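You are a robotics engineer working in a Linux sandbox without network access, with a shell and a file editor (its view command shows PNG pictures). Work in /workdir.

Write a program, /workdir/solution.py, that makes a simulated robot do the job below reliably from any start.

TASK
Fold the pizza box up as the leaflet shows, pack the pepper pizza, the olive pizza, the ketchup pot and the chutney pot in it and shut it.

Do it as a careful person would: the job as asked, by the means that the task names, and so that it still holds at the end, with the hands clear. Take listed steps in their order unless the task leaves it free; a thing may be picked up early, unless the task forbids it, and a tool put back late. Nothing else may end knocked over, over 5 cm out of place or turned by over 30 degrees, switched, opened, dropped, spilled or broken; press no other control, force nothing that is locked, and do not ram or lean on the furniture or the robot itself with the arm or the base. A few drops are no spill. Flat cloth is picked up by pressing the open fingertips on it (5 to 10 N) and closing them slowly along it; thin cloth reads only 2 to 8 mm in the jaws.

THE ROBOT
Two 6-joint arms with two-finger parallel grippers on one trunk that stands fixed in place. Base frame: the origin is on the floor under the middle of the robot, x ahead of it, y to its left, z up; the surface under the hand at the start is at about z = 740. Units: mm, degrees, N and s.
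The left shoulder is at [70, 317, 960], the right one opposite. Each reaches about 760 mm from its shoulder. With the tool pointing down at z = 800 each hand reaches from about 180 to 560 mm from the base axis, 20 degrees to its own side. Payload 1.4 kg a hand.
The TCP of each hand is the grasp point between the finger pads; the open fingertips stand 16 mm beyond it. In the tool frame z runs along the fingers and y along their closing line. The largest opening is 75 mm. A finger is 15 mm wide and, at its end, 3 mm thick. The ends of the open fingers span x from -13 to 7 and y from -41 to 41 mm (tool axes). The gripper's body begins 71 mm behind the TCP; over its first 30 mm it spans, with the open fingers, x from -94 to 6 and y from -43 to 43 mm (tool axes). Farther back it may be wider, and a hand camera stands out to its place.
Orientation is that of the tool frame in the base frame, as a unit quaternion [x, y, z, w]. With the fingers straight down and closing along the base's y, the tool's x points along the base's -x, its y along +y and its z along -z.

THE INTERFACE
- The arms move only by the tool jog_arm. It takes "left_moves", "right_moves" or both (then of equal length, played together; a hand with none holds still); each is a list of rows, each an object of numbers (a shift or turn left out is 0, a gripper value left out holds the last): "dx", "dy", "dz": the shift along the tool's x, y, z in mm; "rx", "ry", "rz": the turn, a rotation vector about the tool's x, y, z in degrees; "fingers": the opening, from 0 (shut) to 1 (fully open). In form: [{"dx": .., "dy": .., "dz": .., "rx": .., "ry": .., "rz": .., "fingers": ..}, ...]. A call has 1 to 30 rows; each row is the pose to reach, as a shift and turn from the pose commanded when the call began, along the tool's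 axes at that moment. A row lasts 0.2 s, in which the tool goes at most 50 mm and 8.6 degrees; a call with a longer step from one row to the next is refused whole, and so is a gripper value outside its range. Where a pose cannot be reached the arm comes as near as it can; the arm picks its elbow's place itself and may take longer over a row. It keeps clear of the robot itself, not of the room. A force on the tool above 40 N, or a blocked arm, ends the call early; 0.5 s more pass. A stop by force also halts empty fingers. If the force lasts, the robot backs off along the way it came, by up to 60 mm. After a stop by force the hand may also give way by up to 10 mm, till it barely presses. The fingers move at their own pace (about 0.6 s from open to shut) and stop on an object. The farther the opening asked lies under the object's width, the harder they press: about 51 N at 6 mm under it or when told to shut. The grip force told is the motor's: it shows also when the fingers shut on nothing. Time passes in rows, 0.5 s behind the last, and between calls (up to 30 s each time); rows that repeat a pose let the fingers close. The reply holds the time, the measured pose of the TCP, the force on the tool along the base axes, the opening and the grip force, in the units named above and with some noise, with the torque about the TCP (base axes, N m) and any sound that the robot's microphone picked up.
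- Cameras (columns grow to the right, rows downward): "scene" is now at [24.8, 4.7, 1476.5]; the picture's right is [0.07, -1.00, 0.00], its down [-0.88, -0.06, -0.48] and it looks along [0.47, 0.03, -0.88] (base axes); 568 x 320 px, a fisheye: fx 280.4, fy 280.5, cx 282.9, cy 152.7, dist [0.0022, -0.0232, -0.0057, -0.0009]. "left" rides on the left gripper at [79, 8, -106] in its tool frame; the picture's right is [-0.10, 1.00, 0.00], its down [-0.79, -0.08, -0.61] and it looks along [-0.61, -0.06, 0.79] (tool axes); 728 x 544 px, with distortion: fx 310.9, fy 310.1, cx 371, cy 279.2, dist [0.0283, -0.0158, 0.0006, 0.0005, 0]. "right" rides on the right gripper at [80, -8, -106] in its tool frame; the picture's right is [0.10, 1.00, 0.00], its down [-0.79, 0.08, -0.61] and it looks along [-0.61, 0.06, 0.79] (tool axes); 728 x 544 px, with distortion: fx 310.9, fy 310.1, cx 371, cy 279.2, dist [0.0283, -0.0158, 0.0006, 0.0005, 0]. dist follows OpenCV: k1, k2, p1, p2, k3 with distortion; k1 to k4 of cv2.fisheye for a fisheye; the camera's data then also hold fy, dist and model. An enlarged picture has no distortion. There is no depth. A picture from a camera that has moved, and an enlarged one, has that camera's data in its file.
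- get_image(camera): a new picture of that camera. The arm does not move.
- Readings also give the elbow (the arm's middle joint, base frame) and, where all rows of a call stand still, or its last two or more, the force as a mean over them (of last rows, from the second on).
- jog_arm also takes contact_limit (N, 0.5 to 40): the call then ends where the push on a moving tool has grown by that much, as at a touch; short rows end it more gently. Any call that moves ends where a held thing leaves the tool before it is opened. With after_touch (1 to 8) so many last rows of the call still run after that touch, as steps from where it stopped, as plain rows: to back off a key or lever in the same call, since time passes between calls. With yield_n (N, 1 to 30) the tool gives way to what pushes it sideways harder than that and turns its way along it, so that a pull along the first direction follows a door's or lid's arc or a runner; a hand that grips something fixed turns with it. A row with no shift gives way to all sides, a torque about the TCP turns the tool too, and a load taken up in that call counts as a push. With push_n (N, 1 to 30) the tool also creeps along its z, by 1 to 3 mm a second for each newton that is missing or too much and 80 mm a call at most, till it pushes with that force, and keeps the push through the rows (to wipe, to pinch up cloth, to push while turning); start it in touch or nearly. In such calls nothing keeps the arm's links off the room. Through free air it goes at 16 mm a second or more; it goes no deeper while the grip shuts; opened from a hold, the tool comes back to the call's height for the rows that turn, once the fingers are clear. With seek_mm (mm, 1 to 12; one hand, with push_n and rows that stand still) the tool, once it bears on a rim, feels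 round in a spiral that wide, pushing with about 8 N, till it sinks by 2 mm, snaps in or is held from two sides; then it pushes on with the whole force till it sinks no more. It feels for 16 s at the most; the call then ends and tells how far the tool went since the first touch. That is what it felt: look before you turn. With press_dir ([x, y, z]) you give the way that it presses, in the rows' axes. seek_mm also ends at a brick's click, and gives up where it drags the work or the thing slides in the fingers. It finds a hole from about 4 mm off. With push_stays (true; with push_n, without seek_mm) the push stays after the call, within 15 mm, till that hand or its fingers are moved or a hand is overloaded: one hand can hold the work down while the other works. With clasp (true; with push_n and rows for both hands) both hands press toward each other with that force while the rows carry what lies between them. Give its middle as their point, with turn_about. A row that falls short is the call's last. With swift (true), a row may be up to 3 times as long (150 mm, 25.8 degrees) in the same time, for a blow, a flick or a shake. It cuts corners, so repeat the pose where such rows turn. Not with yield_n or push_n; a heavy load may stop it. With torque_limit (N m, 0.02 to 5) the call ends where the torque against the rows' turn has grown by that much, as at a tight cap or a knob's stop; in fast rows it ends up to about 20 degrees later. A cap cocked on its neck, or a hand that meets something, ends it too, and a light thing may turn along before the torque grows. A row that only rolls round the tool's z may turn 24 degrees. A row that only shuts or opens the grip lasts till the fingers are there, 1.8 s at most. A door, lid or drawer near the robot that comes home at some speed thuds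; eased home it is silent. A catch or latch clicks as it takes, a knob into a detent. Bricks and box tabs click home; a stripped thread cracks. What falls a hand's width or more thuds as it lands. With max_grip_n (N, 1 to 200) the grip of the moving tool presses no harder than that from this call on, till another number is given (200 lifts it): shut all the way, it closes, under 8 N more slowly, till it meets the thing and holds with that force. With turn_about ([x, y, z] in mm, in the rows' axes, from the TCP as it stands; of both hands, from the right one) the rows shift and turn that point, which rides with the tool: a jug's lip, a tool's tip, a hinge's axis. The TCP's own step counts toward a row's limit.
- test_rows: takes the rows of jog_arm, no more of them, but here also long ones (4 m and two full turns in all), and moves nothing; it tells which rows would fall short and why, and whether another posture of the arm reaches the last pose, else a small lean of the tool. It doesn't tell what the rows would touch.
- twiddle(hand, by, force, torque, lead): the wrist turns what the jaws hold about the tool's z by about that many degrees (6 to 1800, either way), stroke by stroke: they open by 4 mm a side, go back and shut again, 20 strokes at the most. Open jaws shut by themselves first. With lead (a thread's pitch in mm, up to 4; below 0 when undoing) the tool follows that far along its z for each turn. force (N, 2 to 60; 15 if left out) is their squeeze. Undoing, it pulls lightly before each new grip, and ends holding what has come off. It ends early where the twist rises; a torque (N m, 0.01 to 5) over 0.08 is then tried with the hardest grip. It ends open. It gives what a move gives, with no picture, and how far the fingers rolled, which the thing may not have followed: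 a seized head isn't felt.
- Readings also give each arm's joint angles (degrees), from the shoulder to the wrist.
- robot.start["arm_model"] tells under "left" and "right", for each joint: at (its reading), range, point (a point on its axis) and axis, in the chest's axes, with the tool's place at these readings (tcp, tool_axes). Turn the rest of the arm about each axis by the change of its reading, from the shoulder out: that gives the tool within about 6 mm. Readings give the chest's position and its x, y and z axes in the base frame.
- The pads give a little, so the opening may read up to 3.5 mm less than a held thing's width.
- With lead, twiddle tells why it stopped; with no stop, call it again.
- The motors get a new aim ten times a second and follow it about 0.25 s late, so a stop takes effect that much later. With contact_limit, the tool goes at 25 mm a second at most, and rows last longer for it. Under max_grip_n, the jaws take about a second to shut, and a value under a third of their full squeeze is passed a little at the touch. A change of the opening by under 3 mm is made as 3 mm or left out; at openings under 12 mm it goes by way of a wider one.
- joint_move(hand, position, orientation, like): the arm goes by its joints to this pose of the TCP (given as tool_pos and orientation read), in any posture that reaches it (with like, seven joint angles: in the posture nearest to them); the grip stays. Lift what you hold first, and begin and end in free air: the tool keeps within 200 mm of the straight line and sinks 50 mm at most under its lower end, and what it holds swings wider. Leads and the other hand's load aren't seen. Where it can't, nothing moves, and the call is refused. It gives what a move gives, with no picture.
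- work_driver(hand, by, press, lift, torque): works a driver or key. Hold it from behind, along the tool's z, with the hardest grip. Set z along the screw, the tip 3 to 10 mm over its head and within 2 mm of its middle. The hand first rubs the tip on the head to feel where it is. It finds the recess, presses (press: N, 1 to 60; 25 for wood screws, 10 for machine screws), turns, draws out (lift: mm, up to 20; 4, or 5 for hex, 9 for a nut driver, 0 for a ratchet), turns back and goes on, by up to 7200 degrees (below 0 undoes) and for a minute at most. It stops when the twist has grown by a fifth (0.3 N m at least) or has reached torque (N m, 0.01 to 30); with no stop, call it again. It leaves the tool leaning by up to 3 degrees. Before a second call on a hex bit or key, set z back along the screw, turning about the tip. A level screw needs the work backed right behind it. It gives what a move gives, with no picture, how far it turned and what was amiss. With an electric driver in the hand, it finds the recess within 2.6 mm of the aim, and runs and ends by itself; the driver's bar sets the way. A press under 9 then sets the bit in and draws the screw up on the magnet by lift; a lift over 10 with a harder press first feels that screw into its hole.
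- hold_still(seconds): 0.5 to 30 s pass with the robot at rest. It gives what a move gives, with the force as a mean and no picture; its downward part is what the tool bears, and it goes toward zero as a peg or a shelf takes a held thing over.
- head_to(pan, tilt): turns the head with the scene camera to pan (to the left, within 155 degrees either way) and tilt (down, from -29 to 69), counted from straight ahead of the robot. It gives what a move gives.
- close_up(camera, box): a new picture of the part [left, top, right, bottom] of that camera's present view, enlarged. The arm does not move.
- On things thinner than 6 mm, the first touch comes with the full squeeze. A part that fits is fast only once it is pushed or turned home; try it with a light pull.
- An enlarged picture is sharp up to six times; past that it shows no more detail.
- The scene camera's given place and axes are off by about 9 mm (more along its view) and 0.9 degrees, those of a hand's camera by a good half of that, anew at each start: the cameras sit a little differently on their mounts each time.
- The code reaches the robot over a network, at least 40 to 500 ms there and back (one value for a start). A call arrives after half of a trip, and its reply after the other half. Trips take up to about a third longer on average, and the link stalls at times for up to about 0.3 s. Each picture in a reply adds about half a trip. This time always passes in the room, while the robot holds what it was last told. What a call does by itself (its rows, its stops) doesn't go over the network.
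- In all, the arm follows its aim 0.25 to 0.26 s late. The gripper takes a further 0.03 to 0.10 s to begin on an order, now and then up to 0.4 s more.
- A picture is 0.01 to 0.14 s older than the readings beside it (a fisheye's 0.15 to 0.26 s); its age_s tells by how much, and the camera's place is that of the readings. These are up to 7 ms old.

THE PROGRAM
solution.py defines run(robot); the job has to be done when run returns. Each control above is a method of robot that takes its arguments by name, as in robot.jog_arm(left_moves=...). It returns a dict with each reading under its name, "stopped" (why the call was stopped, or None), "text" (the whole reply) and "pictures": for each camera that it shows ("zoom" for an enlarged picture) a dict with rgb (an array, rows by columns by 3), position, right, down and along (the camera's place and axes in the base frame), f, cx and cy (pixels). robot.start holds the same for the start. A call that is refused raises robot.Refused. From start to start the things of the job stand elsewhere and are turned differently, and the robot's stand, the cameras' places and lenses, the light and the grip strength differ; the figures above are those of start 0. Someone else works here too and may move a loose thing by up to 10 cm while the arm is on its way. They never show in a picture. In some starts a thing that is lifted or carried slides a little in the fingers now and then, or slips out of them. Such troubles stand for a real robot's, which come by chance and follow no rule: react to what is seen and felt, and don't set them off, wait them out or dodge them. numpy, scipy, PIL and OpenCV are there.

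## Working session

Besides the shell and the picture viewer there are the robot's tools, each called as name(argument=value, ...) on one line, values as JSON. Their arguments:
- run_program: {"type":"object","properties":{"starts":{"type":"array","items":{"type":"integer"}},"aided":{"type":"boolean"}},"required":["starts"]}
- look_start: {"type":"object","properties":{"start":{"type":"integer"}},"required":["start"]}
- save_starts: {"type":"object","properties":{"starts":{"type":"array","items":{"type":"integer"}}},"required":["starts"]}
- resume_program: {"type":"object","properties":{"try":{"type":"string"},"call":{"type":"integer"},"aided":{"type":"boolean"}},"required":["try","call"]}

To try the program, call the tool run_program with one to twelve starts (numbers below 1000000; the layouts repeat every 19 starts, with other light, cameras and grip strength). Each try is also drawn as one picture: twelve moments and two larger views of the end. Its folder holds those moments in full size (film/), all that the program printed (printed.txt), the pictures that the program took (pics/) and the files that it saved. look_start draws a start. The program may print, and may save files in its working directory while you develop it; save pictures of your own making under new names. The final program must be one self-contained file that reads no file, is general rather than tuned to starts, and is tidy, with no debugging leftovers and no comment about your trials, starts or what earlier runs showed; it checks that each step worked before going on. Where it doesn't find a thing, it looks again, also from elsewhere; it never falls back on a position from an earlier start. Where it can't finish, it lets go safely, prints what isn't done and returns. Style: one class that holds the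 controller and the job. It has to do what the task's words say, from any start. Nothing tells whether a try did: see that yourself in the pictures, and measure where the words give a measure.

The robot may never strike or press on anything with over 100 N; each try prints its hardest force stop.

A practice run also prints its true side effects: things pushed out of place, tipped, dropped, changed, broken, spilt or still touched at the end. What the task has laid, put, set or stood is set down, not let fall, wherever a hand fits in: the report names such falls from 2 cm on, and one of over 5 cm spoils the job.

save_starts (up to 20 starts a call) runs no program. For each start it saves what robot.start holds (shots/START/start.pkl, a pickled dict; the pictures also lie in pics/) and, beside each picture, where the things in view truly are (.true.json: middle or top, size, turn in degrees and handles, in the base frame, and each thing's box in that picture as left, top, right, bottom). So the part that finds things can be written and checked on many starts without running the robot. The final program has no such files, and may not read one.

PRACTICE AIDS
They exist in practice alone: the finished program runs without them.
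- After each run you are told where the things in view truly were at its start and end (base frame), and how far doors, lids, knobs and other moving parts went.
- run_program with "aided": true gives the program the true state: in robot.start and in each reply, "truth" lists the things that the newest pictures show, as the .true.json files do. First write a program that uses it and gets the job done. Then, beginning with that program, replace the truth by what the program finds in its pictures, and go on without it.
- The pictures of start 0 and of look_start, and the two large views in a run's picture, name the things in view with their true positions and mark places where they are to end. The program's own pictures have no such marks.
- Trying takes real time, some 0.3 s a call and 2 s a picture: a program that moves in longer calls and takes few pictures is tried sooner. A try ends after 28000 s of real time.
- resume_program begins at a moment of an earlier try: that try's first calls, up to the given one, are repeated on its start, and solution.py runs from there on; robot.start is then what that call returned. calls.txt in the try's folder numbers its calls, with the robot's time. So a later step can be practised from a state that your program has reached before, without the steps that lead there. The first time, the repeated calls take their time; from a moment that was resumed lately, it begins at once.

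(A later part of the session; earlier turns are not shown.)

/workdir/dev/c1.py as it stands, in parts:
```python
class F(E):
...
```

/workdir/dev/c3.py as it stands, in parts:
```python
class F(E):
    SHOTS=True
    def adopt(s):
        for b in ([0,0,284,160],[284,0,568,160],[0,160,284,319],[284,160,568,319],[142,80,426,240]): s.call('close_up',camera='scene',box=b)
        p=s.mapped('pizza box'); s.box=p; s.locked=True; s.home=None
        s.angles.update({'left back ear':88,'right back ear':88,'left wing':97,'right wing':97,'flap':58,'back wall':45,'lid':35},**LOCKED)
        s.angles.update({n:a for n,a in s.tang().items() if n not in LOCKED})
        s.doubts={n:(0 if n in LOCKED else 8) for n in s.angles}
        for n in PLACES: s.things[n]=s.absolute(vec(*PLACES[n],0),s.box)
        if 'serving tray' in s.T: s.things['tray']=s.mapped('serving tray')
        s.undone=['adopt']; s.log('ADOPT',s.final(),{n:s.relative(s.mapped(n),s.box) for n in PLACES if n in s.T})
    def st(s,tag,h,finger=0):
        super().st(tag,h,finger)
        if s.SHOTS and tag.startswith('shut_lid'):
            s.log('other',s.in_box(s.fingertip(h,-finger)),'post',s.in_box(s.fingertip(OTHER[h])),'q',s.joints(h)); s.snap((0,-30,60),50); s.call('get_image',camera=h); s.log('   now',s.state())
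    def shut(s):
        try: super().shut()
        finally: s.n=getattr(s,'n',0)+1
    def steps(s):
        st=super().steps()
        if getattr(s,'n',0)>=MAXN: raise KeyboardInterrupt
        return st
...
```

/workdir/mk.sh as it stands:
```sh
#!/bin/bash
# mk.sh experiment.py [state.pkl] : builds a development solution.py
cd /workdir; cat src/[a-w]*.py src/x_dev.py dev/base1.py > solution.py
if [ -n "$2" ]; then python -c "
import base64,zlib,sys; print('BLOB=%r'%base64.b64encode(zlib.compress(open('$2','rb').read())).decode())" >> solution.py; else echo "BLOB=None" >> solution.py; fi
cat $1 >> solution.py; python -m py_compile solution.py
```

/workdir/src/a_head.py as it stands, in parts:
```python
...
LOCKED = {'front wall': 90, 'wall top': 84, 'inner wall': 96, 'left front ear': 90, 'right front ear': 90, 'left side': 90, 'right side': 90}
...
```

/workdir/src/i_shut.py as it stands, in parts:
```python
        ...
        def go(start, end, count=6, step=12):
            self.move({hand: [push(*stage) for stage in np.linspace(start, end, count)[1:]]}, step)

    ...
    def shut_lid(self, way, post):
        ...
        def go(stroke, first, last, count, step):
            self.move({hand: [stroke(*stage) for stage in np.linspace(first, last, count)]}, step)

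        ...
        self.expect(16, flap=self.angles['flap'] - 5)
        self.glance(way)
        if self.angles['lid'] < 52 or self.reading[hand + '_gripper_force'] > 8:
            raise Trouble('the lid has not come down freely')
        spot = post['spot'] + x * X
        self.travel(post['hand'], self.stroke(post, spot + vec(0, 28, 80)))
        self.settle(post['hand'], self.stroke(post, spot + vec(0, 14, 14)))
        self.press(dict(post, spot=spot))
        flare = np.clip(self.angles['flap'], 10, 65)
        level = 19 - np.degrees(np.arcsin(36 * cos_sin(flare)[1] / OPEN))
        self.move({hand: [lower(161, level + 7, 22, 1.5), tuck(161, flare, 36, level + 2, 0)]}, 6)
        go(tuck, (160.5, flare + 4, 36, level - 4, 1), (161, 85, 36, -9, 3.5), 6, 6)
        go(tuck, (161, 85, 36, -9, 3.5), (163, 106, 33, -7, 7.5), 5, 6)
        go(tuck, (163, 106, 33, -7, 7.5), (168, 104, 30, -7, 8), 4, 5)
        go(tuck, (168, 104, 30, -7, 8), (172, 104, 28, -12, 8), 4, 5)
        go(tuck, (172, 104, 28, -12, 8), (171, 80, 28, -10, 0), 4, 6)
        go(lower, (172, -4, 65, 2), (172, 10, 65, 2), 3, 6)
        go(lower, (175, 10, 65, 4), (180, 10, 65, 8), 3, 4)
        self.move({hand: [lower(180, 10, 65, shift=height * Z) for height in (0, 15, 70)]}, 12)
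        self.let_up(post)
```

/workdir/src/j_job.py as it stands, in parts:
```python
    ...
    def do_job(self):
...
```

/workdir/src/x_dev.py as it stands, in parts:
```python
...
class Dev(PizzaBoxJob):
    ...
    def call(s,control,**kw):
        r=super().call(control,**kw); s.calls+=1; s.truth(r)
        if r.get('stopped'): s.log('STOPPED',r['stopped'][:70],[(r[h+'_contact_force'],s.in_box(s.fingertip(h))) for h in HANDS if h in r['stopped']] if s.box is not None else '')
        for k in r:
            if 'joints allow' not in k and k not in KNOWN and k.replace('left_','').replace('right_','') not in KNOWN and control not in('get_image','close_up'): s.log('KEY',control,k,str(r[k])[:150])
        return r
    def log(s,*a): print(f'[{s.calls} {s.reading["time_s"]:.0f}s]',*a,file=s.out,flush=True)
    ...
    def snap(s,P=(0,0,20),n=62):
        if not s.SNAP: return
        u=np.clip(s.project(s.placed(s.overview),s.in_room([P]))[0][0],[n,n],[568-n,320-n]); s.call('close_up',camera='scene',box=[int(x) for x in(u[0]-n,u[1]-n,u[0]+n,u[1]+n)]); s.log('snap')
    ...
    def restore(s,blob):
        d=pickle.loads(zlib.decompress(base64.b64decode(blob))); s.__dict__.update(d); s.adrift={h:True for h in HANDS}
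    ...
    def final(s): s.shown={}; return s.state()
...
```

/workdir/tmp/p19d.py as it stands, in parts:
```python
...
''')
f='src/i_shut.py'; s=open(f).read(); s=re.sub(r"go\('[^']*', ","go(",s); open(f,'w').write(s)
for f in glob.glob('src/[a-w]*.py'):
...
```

```bash
cd /workdir && tmp/s 103_start101
```

```text
46 MISS 6 scene 100 [5.1 0.9 2.3 -0 ] {'BW': 17, 'L': 11, 'F': 0, 'RBE': 1, 'RW': 1, 'LBE': -1, 'LW': 1} {'L': (32, 43)} 55
46 LOOKED adopt RBE=86 L=32 RW=94 F=56 box[402 -128 175] SEEN FW90 WT84 IW96 BW42 L36 F52 RS90 RFE90 RBE85 RW91 LS90 LFE90 LBE10 LW4
46 plan shut the lid l{'x': 0, 'lean': -30, 'flip': 1, 'back': -46} r{'spot': [0.0, 107.0, 0.0], 'lean': 0, 'flip': 1} box [399.7 -124.1 176.2]
50 fit 7 left 11.0 [9.6 -0.4 0.6 0.2] {'BW': -3, 'L': 4} {} 67
53 shut_lid:21 l [1.8 202.7 199 ] F [-9.1 13.2 0.4] g 0.1 WT=80 LS=89 RS=89 BW=44 LBE=86 LW=98 box[402 -128 175] O[2.7 149.8 146.5] 
56 shut_lid:22 l [-4.1 11.9 186.2] F [-6 7.4 -0.3] g 0.2 FW=90 IW=99 RFE=90 L=47 box[402 -128 175] O[-2.6 -48.6 142.7] 
59 shut_lid:23 l [-1.5 -36.8 142.3] F [-4.3 5.3 -1.3] g 0.3 L=56 box[402 -128 175] O[0.3 -97.8 99.7] 
62 shut_lid:24 l [-4.2 -43.8 111.5] F [5.4 -6 1 ] g 0.0 L=68 box[402 -128 175] O[-4.1 -118.6 108.4] 
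65 fit 8 left 11.0 [2.3 -0.1 -0.1 -1 ] {'L': 4, 'F': -7} {} 69
73 press:6 r [-0.5 107.7 -1.3] F [-1.3 4.4 21.3] w 0.0 g 13.0 box[402 -128 175]
74 shut_lid:37 l [-3.9 -36.9 95.8] F [-0.4 -0.4 3.4] g 0.0 L=73 box[402 -128 175] O[-3.5 -111.4 97.5] 
77 shut_lid:38 l [-4.7 -9.8 95.3] F [6.1 -7.2 0.2] g 0.0 BW=88 L=84 F=58 box[402 -128 175] O[-5.3 -83.5 81.6] 
80 shut_lid:39 l [-8.1 2.5 87 ] F [5.9 -14.7 1.8] g 2.4 L=87 F=54 box[402 -135 175] O[-8.3 -71.5 75.4] 
83 shut_lid:40 l [-9.3 1.2 78.3] F [-0.5 -5.4 6.7] g 3.2 L=89 F=36 box[402 -135 175] O[-9.5 -72.8 66.7] 
86 shut_lid:41 l [-20 0.3 78.8] F [-2.4 -1.4 10.7] g 1.9 L=91 F=12 box[402 -135 175] O[-20.1 -72.5 61.3] 
89 shut_lid:42 l [-18.2 -7.8 78.2] F [-5 4.9 2.3] g 0.0 F=14 box[402 -135 175] O[-18.4 -80.3 61.2] 
92 shut_lid:43 l [-2 -12.4 69.4] F [5.7 -8.5 0.2] g 0.2 L=86 F=32 box[401 -135 175] O[-2.2 -86.2 79.8] 
95 shut_lid:44 l [1.3 -21.7 56.6] F [2.7 -1.3 18.6] g 0.0 BW=90 L=89 F=11 box[401 -135 175] O[1.2 -94.8 69.5] 
98 shut_lid:45 l [-4.1 -18 118.2] F [-0.2 0.9 -3.8] g 0.0 BW=87 L=69 F=31 box[401 -135 175] O[-4 -91.5 130.5] 
104 MISS 9 scene 11.0 [1.5 -1 -1.1 0 ] {'BW': -29, 'L': 17, 'F': 43} {'BW': (73, 43), 'L': (55, 72), 'F': (35, 78)} 62
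104 MISS 9 scene 30 [1.3 -1.4 -0.4 0.1] {'BW': -22, 'L': 1, 'F': 21} {'BW': (73, 51), 'F': (35, 56)} 76
104 MISS 9 scene 11.0 [1.3 -1.4 -0.4 0.1] {'BW': -22, 'L': 1, 'F': 19} {'BW': (73, 51), 'F': (35, 55)} 75
105 LOOKED shut the lid FW=90 WT=80 IW=99 RFE=90 LS=89 RS=89 BW=73 LBE=88 RBE=87 L=55 LW=98 RW=94 F=35 box[403 -130 176] SEEN FW90 WT84 IW96 BW50 L56 
105 END ['shut the lid'] FW=90 WT=80 IW=99 RFE=90 LS=89 RS=89 BW=73 LBE=88 RBE=87 L=55 LW=98 RW=94 F=35 box[403 -130 176]
```

```bash
cd /workdir && python - <<'EOF'
import glob,re
for f in sorted(glob.glob('runs/0[789]*_start*/log.txt')):
    L=open(f).read().split('\n')
    for i,l in enumerate(L):
        if 'plan shut the lid' in l:
            m=re.search(r"([lr])\{'x': (\S+), 'lean': (\S+), 'flip': (\S+), 'back': (\S+)\}",l)
            if not m: continue
            seq=[];end=''
            for k in L[i+1:i+60]:
                if 'LOOKED' in k: end=' '.join(re.findall(r' ((?:BW|L|F)=-?\d+)',k)); break
                if 'TROUBLE' in k: seq.append('T')
                mm=re.search(r' F=(-?\d+)',k)
                if mm and 'shut_lid' in k: seq.append(mm.group(1))
            print(f.split('/')[1],*m.groups(),'|',' '.join(seq),'|',end)
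EOF
```

```text
079_start23 l 0 -10 1 -36 |  | BW=72 L=57 F=-5
079_start27 l 0 -20 1 16 | T | BW=59 L=57 F=60
079_start27 l 0 -20 1 16 | T | BW=58 L=58 F=60
079_start27 l 0 -20 1 16 | T | BW=58 L=58 F=60
080_start20 l 0 -20 1 -36 |  | BW=88 L=94 F=86
080_start31 l 0 -20 1 -18 |  | 
082_start40 l 25 30 -1 -36 |  | BW=88 L=94 F=85
082_start41 l 0 -10 1 -18 |  | BW=88 L=93 F=86
082_start42 l 0 -10 1 -36 |  | BW=88 L=94 F=86
082_start44 l 0 -30 1 -36 |  | BW=89 L=93 F=87
082_start45 l 25 -30 1 -36 |  | BW=88 L=94 F=85
082_start48 l 0 10 -1 -36 | T | BW=61 L=48 F=60
082_start50 l 0 -20 1 -18 |  | 
082_start52 l 0 -10 1 -36 |  | BW=88 F=86 L=93
082_start53 l 0 -20 1 -18 |  | BW=88 L=93 F=87
082_start55 l 0 -10 1 -18 |  | BW=88 L=92 F=87
085_start48 l 0 -20 1 -36 |  | BW=88 L=94 F=85
085_start53 l 0 -20 1 -18 |  | BW=88 L=94 F=86
085_start55 l 0 -30 1 -46 | T | BW=43 L=33 F=58
085_start55 l 25 -30 1 -36 |  | BW=88 L=94 F=85
085_start58 l 0 -30 1 -36 |  | BW=88 L=94 F=86
085_start65 l 0 -20 1 0 |  | 
085_start66 l 0 -10 1 -18 |  | BW=88 L=93 F=87
085_start70 l 0 -10 1 -36 | T | BW=68 L=39 F=53
085_start70 l 0 -20 1 -36 |  | 
085_start73 l 0 -20 1 -36 |  | 
085_start75 l 0 -20 1 -36 |  | 
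086_start76 l 0 -10 1 -36 |  | 
086_start78 l 0 -30 1 -46 | T | BW=75 L=32 F=58
086_start78 l 0 10 -1 -36 | T | BW=60 L=48 F=76
086_start78 l 0 0 1 -36 | T | BW=55 L=47 F=75
086_start78 l 0 10 1 -36 | T | 
086_start78 l 0 -10 1 -36 |  | 
086_start78 l 0 20 -1 -18 | T | 
086_start78 l 25 -30 1 -36 | T T | BW=51 L=62 F=78
086_start81 l 0 -30 1 0 |  | BW=88 L=94 F=85
086_start83 l 0 -20 1 -36 |  | 
086_start85 l 0 -10 1 -18 |  | 
086_start90 l 0 -30 1 -36 |  | BW=88 F=85 L=94
088_start78 l 0 -30 1 -46 | T | BW=65 L=35 F=58
088_start78 l 0 -30 1 -36 | T | BW=62 L=46 F=58
088_start78 l 25 -30 1 -36 |  | BW=88 L=94 F=85
090_start78 l 25 10 -1 -36 |  | BW=88 L=94 F=86
091_start32 l 0 -20 1 -36 | 77 112 110 92 86 | BW=88 L=94 F=85
091_start35 l 0 -10 1 -36 | 84 113 110 93 91 85 | BW=88 L=94 F=85
091_start39 l 0 -20 1 -36 | 76 112 91 87 | BW=88 L=94 F=86
091_start46 l 0 -20 1 0 | 64 102 100 91 87 | BW=88 L=93 F=86
091_start56 l 0 -30 1 -36 | 58 75 112 110 94 91 87 | BW=88 L=94 F=86
091_start60 l 0 -10 1 -18 | 80 116 95 90 | BW=89 L=90 F=90
091_start61 l 0 -10 1 -36 | 82 115 112 93 87 | BW=88 L=94 F=86
091_start69 l 0 -20 1 -18 | 73 109 107 95 91 85 | BW=88 L=94 F=85
091_start71 l 0 -10 1 -36 | 80 117 114 91 88 | BW=88 F=87 L=92
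091_start72 l 0 -20 1 -18 | 74 110 91 87 | BW=88 L=94 F=86
099_start101 l 0 -30 1 -46 | 58 44 58 35 16 27 38 12 34 | BW=61 L=54 F=35
```

```bash
cd /workdir && tail -3 runs/100_start101/calls.txt; ls runs/100_start101/state*; cat > dev/c4.py <<'EOF'
def run(robot):
    s=F(robot); s.restore(BLOB); s.get_ready=lambda:None; s.n=0
    s.angles.update({'left back ear':86,'left wing':100,'right wing':92}); s.doubts={n:(0 if n in LOCKED else 5) for n in s.angles}
    try: s.do_job()
    except KeyboardInterrupt: pass
    except Exception:
        import traceback; s.log('CRASH',traceback.format_exc()); print('CRASH')
    s.call('hold_still',seconds=30); s.snap((0,0,50),50); s.snap((0,100,50),30); s.log('END',s.undone[:1],s.final())
EOF
(sed '/^def run/,$d' dev/c1.py; cat dev/c4.py) > dev/c5.py; ./mk.sh dev/c5.py runs/100_start101/state_124*.pkl
```

```text
1215 2130.4 s jog_arm
1216 2130.5 s close_up
1217 2132.9 s close_up
runs/100_start101/state_124_shut_the_lid.pkl
runs/100_start101/state_46_adopt.pkl
```

resume_program(try="100_start101", call=1217, aided=true)

```text
start 101: the program ran to its end; ended at 2279 s after 85 calls; force stops 2, the hardest at 44 N; side effects: none; picture: runs/104_start101/film.png
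truly, at the start (base frame, mm): pizza box middle [341.0, -292.0, 741.0], turned 178.0 degrees; pepper pizza middle [463.0, 51.0, 755.0], turned 167.0 degrees; pizza box inside top [341.0, -294.0, 743.0], turned 178.0 degrees; olive pizza middle [480.0, 136.0, 755.0], turned 171.0 degrees; ketchup pot middle [538.0, 235.0, 760.0], turned 169.0 degrees; chutney pot middle [463.0, 249.0, 760.0], turned 169.0 degrees; pizza box front wall middle [344.0, -171.0, 741.0], turned to -0.0 degrees (shut 90.0, open 0.0); pizza box wall top middle [345.0, -142.0, 741.0], turned to -0.0 degrees (shut 90.0, open 0.0); pizza box inner wall middle [346.0, -114.0, 741.0], turned to 0.0 degrees (shut 90.0, open 0.0); pizza box left front ear middle [471.0, -173.0, 741.0], turned to -0.0 degrees (shut 90.0, open 0.0); pizza box right front ear middle [218.0, -166.0, 741.0], turned to -0.0 degrees (shut 90.0, open 0.0); pizza box left side middle [467.0, -296.0, 741.0], turned to 0.0 degrees (shut 90.0, open 0.0); pizza box right side middle [214.0, -289.0, 741.0], turned to 0.0 degrees (shut 90.0, open 0.0); blue t-shirt middle [463.0, 499.0, 772.0], its own corners (two of the hem, then the upper outer ends) [[384.0, 495.0, 741.0], [456.0, 503.0, 741.0], [512.0, 401.0, 741.0], [408.0, 576.0, 741.0]], the middle of its top edge [547.0, 477.0, 745.0], 20% lying open; pizza box back wall middle [337.0, -414.0, 741.0], turned to -0.0 degrees (shut 90.0, open 0.0); pizza box left back ear middle [464.0, -417.0, 741.0], turned to 0.0 degrees (shut 90.0, open 0.0)
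truly, at the end (base frame, mm): pizza box middle [354.0, -89.0, 741.0], turned 167.0 degrees; pepper pizza middle [365.0, -142.0, 754.0], turned 167.0 degrees; pizza box inside top [354.0, -91.0, 743.0], turned 167.0 degrees; olive pizza middle [383.0, -72.0, 754.0], turned 168.0 degrees; ketchup pot middle [280.0, -118.0, 759.0], turned 98.0 degrees; chutney pot middle [299.0, -52.0, 759.0], turned 129.0 degrees; pizza box right lid wing middle [237.0, -167.0, 873.0], turned to 91.6 degrees (shut 90.0, open 0.0); pizza box lid middle [326.0, -209.0, 871.0], turned to 44.9 degrees (shut 90.0, open 0.0); pizza box lid flap middle [332.0, -182.0, 966.0], turned to 74.1 degrees (shut 90.0, open 0.0); blue t-shirt middle [463.0, 499.0, 772.0], its own corners (two of the hem, then the upper outer ends) [[384.0, 495.0, 741.0], [456.0, 503.0, 741.0], [512.0, 401.0, 741.0], [408.0, 576.0, 741.0]], the middle of its top edge [547.0, 477.0, 745.0], 20% lying open
truly, parts that move: pizza box front wall turns from 90 (shut) to 0 (open) degrees: -0 at the start, -0 to 89.5 on the way, 89.5 at the end; pizza box wall top turns from 90 (shut) to 0 (open) degrees: -0 at the start, -0 to 80.4 on the way, 80.4 at the end; pizza box inner wall turns from 90 (shut) to 0 (open) degrees: 0 at the start, 0 to 98.6 on the way, 98.6 at the end; pizza box left front ear turns from 90 (shut) to 0 (open) degrees: -0 at the start, -0 to -0 on the way, -0 at the end; pizza box right front ear turns from 90 (shut) to 0 (open) degrees: -0 at the start, -0 to 89.6 on the way, 89.6 at the end; pizza box left side turns from 90 (shut) to 0 (open) degrees: 0 at the start, 0 to 90.8 on the way, 90.8 at the end; pizza box right side turns from 90 (shut) to 0 (open) degrees: 0 at the start, 0 to 90.2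 on the way, 89.6 at the end; pizza box back wall turns from 90 (shut) to 0 (open) degrees: -0 at the start, -0 to 90.5 on the way, 57.9 at the end
shut the lid: the arm was stopped: stopped in row 7 (left hand): the force on the tool passed its limit at 42 N (the readings are from after the stop); the commanded pose is now the measured one
```

```bash
cd /workdir && tmp/s 104_start101
```

```text
126 LOOKED shut the lid FW=90 WT=80 IW=99 RFE=90 LS=91 RS=90 BW=56 LBE=88 RBE=88 L=41 LW=102 RW=92 F=72 box[401 -99 177] SEEN FW90 WT84 IW96 BW49 L40 
126 slide shut the lid [337.7 -97.4 167.3] box [397.1 -96 177.6]
130 fit 11 right 11.0 [2.9 4 -1.6 -1 ] {} {} 63
134 slide:21 r [101.9 -57.2 29.5] F [-2.4 -2.3 0.5] w 2.5 g 23.6 BW=49 box[403 -100 176]
135 slide:22 r [150.1 -63.4 31.5] F [2.1 5.9 1.7] w 2.5 g 23.9 box[345 -104 167] tilt1
139 slide:35 r [101.4 -55.3 81.6] F [-0.9 -0.7 -3.2] w 30.2 g 0.0 box[343 -107 167]
144 plan shut the lid l{'x': 0, 'lean': -20, 'flip': 1, 'back': -36} r{'spot': [0.0, 107.0, 0.0], 'lean': 0, 'flip': 1} box [338.4 -103.5 167.3]
148 fit 13 left 11.0 [5.5 -0.2 -0.2 0.5] {'BW': 0, 'L': -1} {} 75
151 shut_lid:21 l [1.5 163.4 210.6] F [-7.6 8.6 0.9] g 0.1 box[343 -107 167] O[2 102.9 167.2] 
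154 shut_lid:22 l [-2.6 12.4 186.1] F [-6 5.1 -0.2] g 0.4 L=53 box[343 -107 167] O[-1.3 -47.9 142.4] 
157 shut_lid:23 l [-0.7 -34.7 147.9] F [-2.1 1.4 3.7] g 0.2 L=61 box[343 -107 167] O[0.6 -95.2 104.5] 
160 shut_lid:24 l [-2.9 -46.6 110.5] F [5 -4.7 -0.5] g 0.2 L=69 box[343 -107 167] O[-2.7 -121.1 107.9] 
163 fit 14 left 11.0 [4.6 0.3 -0.9 -1.3] {'L': 3, 'F': -2} {} 83
171 press:6 r [-1.1 106.8 -0.9] F [0 5.8 20.7] w 0.0 g 0.1 box[343 -107 167]
172 shut_lid:37 l [-3 -29.4 93.7] F [1 -2.6 3.2] g 0.1 L=73 box[343 -107 167] O[-2.8 -103.7 87.6] 
175 shut_lid:38 l [-4 -8 94.8] F [6 -5.8 2.2] g 0.4 BW=86 L=75 F=89 box[342 -110 166] O[-4.3 -81.4 79.7] 
178 shut_lid:39 l [-6.1 18 92.6] F [6 -7.7 2.1] g 0.9 L=72 F=122 box[342 -111 166] O[-7.3 -55.1 76 ] 
181 shut_lid:40 l [-7.2 19.6 84.8] F [2.2 -3.7 8 ] g 2.4 L=75 F=127 box[342 -111 166] O[-7.4 -53.1 66.7] 
184 shut_lid:41 l [-7.5 17.4 78.7] F [-3.7 2.2 2.5] g 2.9 L=79 box[343 -111 166] O[-7.7 -53.6 54.7] 
187 shut_lid:42 l [-8.7 0.9 77.4] F [-2.3 2.8 1.4] g 2.0 BW=90 L=75 F=124 box[344 -106 166] O[-7.9 -71.1 56.7] 
190 shut_lid:43 l [-6.3 17.4 90 ] F [1.6 -7.1 23.7] g 3.0 BW=84 L=69 box[346 -111 165] O[-6.6 -57.8 88.7] 
193 STOPPED  7 (left hand): the force on the tool passed its limit a [([-2.0, 9.0, 14.9], ([-9.2, -18.2, 92.9]))]
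193 shut_lid:44 l [-9.3 19.3 94.5] F [3.9 -8.4 14.9] g 3.3 box[346 -111 166] O[-9 -55.8 91.3] 
195 TROUBLE Trouble('the arm was stopped:  7 (left hand): the force on the tool passed its limit at 42 N (the readings are from after the stop)')
203 route cpu right 2.0 [-24.6 118 ] [11 16.7 123.1 37.1 82.5 24.5] [-75 0 95 85 90 0]
206 LOOKED shut the lid FW=90 WT=80 IW=99 RFE=90 LS=91 RS=90 BW=58 LBE=88 RBE=87 L=45 LW=102 RW=92 F=74 box[354 -89 167] SEEN FW90 WT84 IW96 BW51 L44 
209 END ['shut the lid'] FW=90 WT=80 IW=99 RFE=90 LS=91 RS=90 BW=58 LBE=88 RBE=87 L=45 LW=102 RW=92 F=74 box[354 -89 167]
```

```bash
cd /workdir && python - <<'EOF'
p='src/i_shut.py'; s=open(p).read()
a=s.index("        go(tuck, (161, 85, 36, -9, 3.5), (163"); b=s.index("        go(lower, (172, -4, 65, 2)")
s=s[:a]+'''        go(tuck, (161, 85, 36, -9, 3.5), (163, 101, 33, -7, 5), 4, 6)
        go(tuck, (163, 101, 33, -7, 5), (168, 100, 30, -6, 5), 4, 5)
        go(tuck, (168, 100, 30, -6, 5), (172, 100, 28, -10, 5), 4, 5)
        go(tuck, (172, 100, 28, -10, 5), (171, 80, 28, -9, 0), 4, 6)
'''+s[b:]
s=s.replace("np.clip(self.angles['flap'], 10, 65)","np.clip(self.angles['flap'], 10, 72)")
open(p,'w').write(s)
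EOF
sed -i 's/s.get_ready=lambda:None; s.n=0/s.get_ready=lambda:None; s.n=0; s.slide=lambda goal:None/' dev/c5.py; ./mk.sh dev/c5.py runs/100_start101/state_124*.pkl
```

```text
(no output)
```

resume_program(try="100_start101", call=1217, aided=true)

```text
start 101: the program ran to its end; ended at 2165 s after 5 calls; force stops 0; side effects: none; picture: runs/105_start101/film.png
truly, at the start (base frame, mm): pizza box middle [341.0, -292.0, 741.0], turned 178.0 degrees; pepper pizza middle [463.0, 51.0, 755.0], turned 167.0 degrees; pizza box inside top [341.0, -294.0, 743.0], turned 178.0 degrees; olive pizza middle [480.0, 136.0, 755.0], turned 171.0 degrees; ketchup pot middle [538.0, 235.0, 760.0], turned 169.0 degrees; chutney pot middle [463.0, 249.0, 760.0], turned 169.0 degrees; pizza box front wall middle [344.0, -171.0, 741.0], turned to -0.0 degrees (shut 90.0, open 0.0); pizza box wall top middle [345.0, -142.0, 741.0], turned to -0.0 degrees (shut 90.0, open 0.0); pizza box inner wall middle [346.0, -114.0, 741.0], turned to 0.0 degrees (shut 90.0, open 0.0); pizza box left front ear middle [471.0, -173.0, 741.0], turned to -0.0 degrees (shut 90.0, open 0.0); pizza box right front ear middle [218.0, -166.0, 741.0], turned to -0.0 degrees (shut 90.0, open 0.0); pizza box left side middle [467.0, -296.0, 741.0], turned to 0.0 degrees (shut 90.0, open 0.0); pizza box right side middle [214.0, -289.0, 741.0], turned to 0.0 degrees (shut 90.0, open 0.0); blue t-shirt middle [463.0, 499.0, 772.0], its own corners (two of the hem, then the upper outer ends) [[384.0, 495.0, 741.0], [456.0, 503.0, 741.0], [512.0, 401.0, 741.0], [408.0, 576.0, 741.0]], the middle of its top edge [547.0, 477.0, 745.0], 20% lying open; pizza box back wall middle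 [337.0, -414.0, 741.0], turned to -0.0 degrees (shut 90.0, open 0.0); pizza box left back ear middle [464.0, -417.0, 741.0], turned to 0.0 degrees (shut 90.0, open 0.0)
truly, at the end (base frame, mm): pizza box middle [401.0, -99.0, 741.0], turned 177.0 degrees; pepper pizza middle [422.0, -146.0, 754.0], turned 177.0 degrees; pizza box inside top [401.0, -101.0, 743.0], turned 177.0 degrees; olive pizza middle [428.0, -75.0, 754.0], turned 179.0 degrees; ketchup pot middle [335.0, -136.0, 759.0], turned 109.0 degrees; chutney pot middle [341.0, -70.0, 759.0], turned 138.0 degrees; pizza box right lid wing middle [299.0, -204.0, 874.0], turned to 91.6 degrees (shut 90.0, open 0.0); blue t-shirt middle [463.0, 499.0, 772.0], its own corners (two of the hem, then the upper outer ends) [[384.0, 495.0, 741.0], [456.0, 503.0, 741.0], [512.0, 401.0, 741.0], [408.0, 576.0, 741.0]], the middle of its top edge [547.0, 477.0, 745.0], 20% lying open; pizza box lid flap middle [395.0, -210.0, 969.0], turned to 71.5 degrees (shut 90.0, open 0.0); pizza box lid middle [394.0, -229.0, 871.0], turned to 40.7 degrees (shut 90.0, open 0.0)
truly, parts that move: pizza box front wall turns from 90 (shut) to 0 (open) degrees: -0 at the start, -0 to -0 on the way, -0 at the end; pizza box wall top turns from 90 (shut) to 0 (open) degrees: -0 at the start, -0 to -0 on the way, -0 at the end; pizza box inner wall turns from 90 (shut) to 0 (open) degrees: 0 at the start, 0 to 0 on the way, 0 at the end; pizza box left front ear turns from 90 (shut) to 0 (open) degrees: -0 at the start, -0 to -0 on the way, -0 at the end; pizza box right front ear turns from 90 (shut) to 0 (open) degrees: -0 at the start, -0 to -0 on the way, -0 at the end; pizza box left side turns from 90 (shut) to 0 (open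) degrees: 0 at the start, 0 to 0 on the way, 0 at the end; pizza box right side turns from 90 (shut) to 0 (open) degrees: 0 at the start, 0 to 0 on the way, 0 at the end; pizza box back wall turns from 90 (shut) to 0 (open) degrees: -0 at the start, -0 to -0 on the way, -0 at the end
CRASH
```

```bash
cd /workdir && tmp/s 105_start101
```

```text
126 LOOKED shut the lid FW=90 WT=80 IW=99 RFE=90 LS=91 RS=90 BW=56 LBE=88 RBE=88 L=41 LW=102 RW=92 F=72 box[401 -99 177] SEEN FW90 WT84 IW96 BW49 L40 
126 CRASH Traceback (most recent call last):
129 END ['shut the lid'] FW=90 WT=80 IW=99 RFE=90 LS=91 RS=90 BW=56 LBE=88 RBE=88 L=41 LW=102 RW=92 F=72 box[401 -99 177]
```

```bash
cd /workdir && sed -i 's/; s.slide=lambda goal:None//; s/^    SHOTS=True/    SHOTS=True\n    def slide(s,goal): pass/' dev/c5.py; ./mk.sh dev/c5.py runs/100_start101/state_124*.pkl
```

```text
(no output)
```

resume_program(try="100_start101", call=1217, aided=true)

```text
start 101: the program ran to its end; ended at 2267 s after 80 calls; force stops 1, the hardest at 44 N; side effects: none; picture: runs/106_start101/film.png
truly, at the start (base frame, mm): pizza box middle [341.0, -292.0, 741.0], turned 178.0 degrees; pepper pizza middle [463.0, 51.0, 755.0], turned 167.0 degrees; pizza box inside top [341.0, -294.0, 743.0], turned 178.0 degrees; olive pizza middle [480.0, 136.0, 755.0], turned 171.0 degrees; ketchup pot middle [538.0, 235.0, 760.0], turned 169.0 degrees; chutney pot middle [463.0, 249.0, 760.0], turned 169.0 degrees; pizza box front wall middle [344.0, -171.0, 741.0], turned to -0.0 degrees (shut 90.0, open 0.0); pizza box wall top middle [345.0, -142.0, 741.0], turned to -0.0 degrees (shut 90.0, open 0.0); pizza box inner wall middle [346.0, -114.0, 741.0], turned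 to 0.0 degrees (shut 90.0, open 0.0); pizza box left front ear middle [471.0, -173.0, 741.0], turned to -0.0 degrees (shut 90.0, open 0.0); pizza box right front ear middle [218.0, -166.0, 741.0], turned to -0.0 degrees (shut 90.0, open 0.0); pizza box left side middle [467.0, -296.0, 741.0], turned to 0.0 degrees (shut 90.0, open 0.0); pizza box right side middle [214.0, -289.0, 741.0], turned to 0.0 degrees (shut 90.0, open 0.0); blue t-shirt middle [463.0, 499.0, 772.0], its own corners (two of the hem, then the upper outer ends) [[384.0, 495.0, 741.0], [456.0, 503.0, 741.0], [512.0, 401.0, 741.0], [408.0, 576.0, 741.0]], the middle of its top edge [547.0, 477.0, 745.0], 20% lying open; pizza box back wall middle [337.0, -414.0, 741.0], turned to -0.0 degrees (shut 90.0, open 0.0); pizza box left back ear middle [464.0, -417.0, 741.0], turned to 0.0 degrees (shut 90.0, open 0.0)
truly, at the end (base frame, mm): pizza box middle [397.0, -83.0, 741.0], turned 178.0 degrees; pepper pizza middle [418.0, -130.0, 754.0], turned 179.0 degrees; pizza box inside top [397.0, -85.0, 743.0], turned 178.0 degrees; olive pizza middle [422.0, -59.0, 754.0], turned -180.0 degrees; ketchup pot middle [331.0, -123.0, 759.0], turned 110.0 degrees; chutney pot middle [336.0, -56.0, 759.0], turned 140.0 degrees; blue t-shirt middle [463.0, 499.0, 772.0], its own corners (two of the hem, then the upper outer ends) [[384.0, 495.0, 741.0], [456.0, 503.0, 741.0], [512.0, 401.0, 741.0], [408.0, 576.0, 741.0]], the middle of its top edge [547.0, 477.0, 745.0], 20% lying open; pizza box right lid wing middle [297.0, -180.0, 873.0], turned to 91.6 degrees (shut 90.0, open 0.0); pizza box lid middle [392.0, -203.0, 871.0], turned to 45.4 degrees (shut 90.0, open 0.0); pizza box lid flap middle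 [393.0, -174.0, 965.0], turned to 75.5 degrees (shut 90.0, open 0.0)
truly, parts that move: pizza box front wall turns from 90 (shut) to 0 (open) degrees: -0 at the start, -0 to 89.5 on the way, 89.5 at the end; pizza box wall top turns from 90 (shut) to 0 (open) degrees: -0 at the start, -0 to 80.4 on the way, 80.4 at the end; pizza box inner wall turns from 90 (shut) to 0 (open) degrees: 0 at the start, 0 to 98.6 on the way, 98.6 at the end; pizza box left front ear turns from 90 (shut) to 0 (open) degrees: -0 at the start, -0 to -0 on the way, -0 at the end; pizza box right front ear turns from 90 (shut) to 0 (open) degrees: -0 at the start, -0 to 89.6 on the way, 89.6 at the end; pizza box left side turns from 90 (shut) to 0 (open) degrees: 0 at the start, 0 to 90.8 on the way, 90.8 at the end; pizza box right side turns from 90 (shut) to 0 (open) degrees: 0 at the start, 0 to 90.2 on the way, 90.2 at the end; pizza box back wall turns from 90 (shut) to 0 (open) degrees: -0 at the start, -0 to 90.5 on the way, 60.4 at the end
shut the lid: the arm was stopped: stopped in row 7 (left hand): the force on the tool passed its limit at 44 N (the readings are from after the stop); the commanded pose is now the measured one
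```

```bash
cd /workdir && tmp/s 106_start101 | grep -v "^[0-9]* slide"
```

```text
126 LOOKED shut the lid FW=90 WT=80 IW=99 RFE=90 LS=91 RS=90 BW=56 LBE=88 RBE=88 L=41 LW=102 RW=92 F=72 box[401 -99 177] SEEN FW90 WT84 IW96 BW49 L40 
132 plan shut the lid l{'x': 25, 'lean': -20, 'flip': 1, 'back': -36} r{'spot': [0.0, 107.0, 0.0], 'lean': 20, 'flip': 1} box [397.1 -95.9 177.6]
136 fit 14 left 11.0 [7.7 -0.2 -0.1 -0.5] {'BW': 0, 'L': -1} {} 72
144 shut_lid:21 l [28.2 156.7 208.3] F [-8 11.3 2.4] g 0.3 BW=49 box[401 -99 177] O[29.3 95.3 166.1] 
147 shut_lid:22 l [26.7 11.6 186.4] F [-6 5.8 -0.1] g 0.0 L=53 box[401 -99 177] O[28.5 -49 143.1] 
150 shut_lid:23 l [28.6 -35.1 147.2] F [1.2 1.3 1.8] g 0.0 L=61 box[401 -99 177] O[30.3 -95.8 104.1] 
153 shut_lid:24 l [26.9 -47.9 111.7] F [5 -6.9 -0.6] g 0.2 L=69 box[401 -99 177] O[26.7 -122.3 109.6] 
156 fit 15 left 11.0 [1.1 1.9 -0.6 -1.5] {'L': 2, 'F': 1} {} 77
165 press:6 r [22.6 107.8 1.2] F [1.7 2.6 19.2] w 0.0 g 38.1 box[401 -97 178]
167 shut_lid:37 l [26.8 -27.6 92.9] F [1.9 -2.6 3 ] g 0.1 L=73 box[401 -97 178] O[26.4 -101.7 85.5] 
170 shut_lid:38 l [25.1 -7.5 97.3] F [5.7 -8 0.4] g 0.4 L=69 F=101 box[401 -97 178] O[24.4 -80.7 81.7] 
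173 shut_lid:39 l [23.8 6.9 90.9] F [6 -9.4 0.6] g 1.5 F=120 box[401 -97 178] O[23.2 -66.5 76.3] 
176 shut_lid:40 l [23.8 8.3 82.5] F [3 -8.2 10.9] g 2.3 BW=87 L=74 F=123 box[401 -97 178] O[24 -65.1 68 ] 
179 shut_lid:41 l [23.6 7.3 75.9] F [-3 -2.3 8.5] g 2.3 L=80 box[401 -97 178] O[24.3 -65.1 56.4] 
182 shut_lid:42 l [22.2 -0.2 76.6] F [-1.5 3.1 1.7] g 2.5 BW=90 L=75 box[401 -97 178] O[23.4 -72.7 57.9] 
185 shut_lid:43 l [27 12.5 90.6] F [-0.3 -7.1 25.1] g 3.1 BW=84 L=69 box[401 -97 178] O[27.8 -62.7 90.6] 
188 STOPPED  7 (left hand): the force on the tool passed its limit a [([-4.5, 10.8, 13.5], ([25.8, -22.7, 92.7]))]
188 shut_lid:44 l [24.9 14.8 93.5] F [4.9 -10.6 13.5] g 2.4 box[401 -97 178] tilt1 O[26.6 -60.3 91.8] 
190 TROUBLE Trouble('the arm was stopped:  7 (left hand): the force on the tool passed its limit at 44 N (the readings are from after the stop)')
201 LOOKED shut the lid FW=90 WT=80 IW=99 RFE=90 LS=91 RS=90 BW=60 LBE=88 RBE=88 L=45 LW=102 RW=92 F=76 box[397 -83 178] SEEN FW90 WT84 IW96 BW53 L43 
204 END ['shut the lid'] FW=90 WT=80 IW=99 RFE=90 LS=91 RS=90 BW=60 LBE=88 RBE=88 L=45 LW=102 RW=92 F=76 box[397 -83 178]
```

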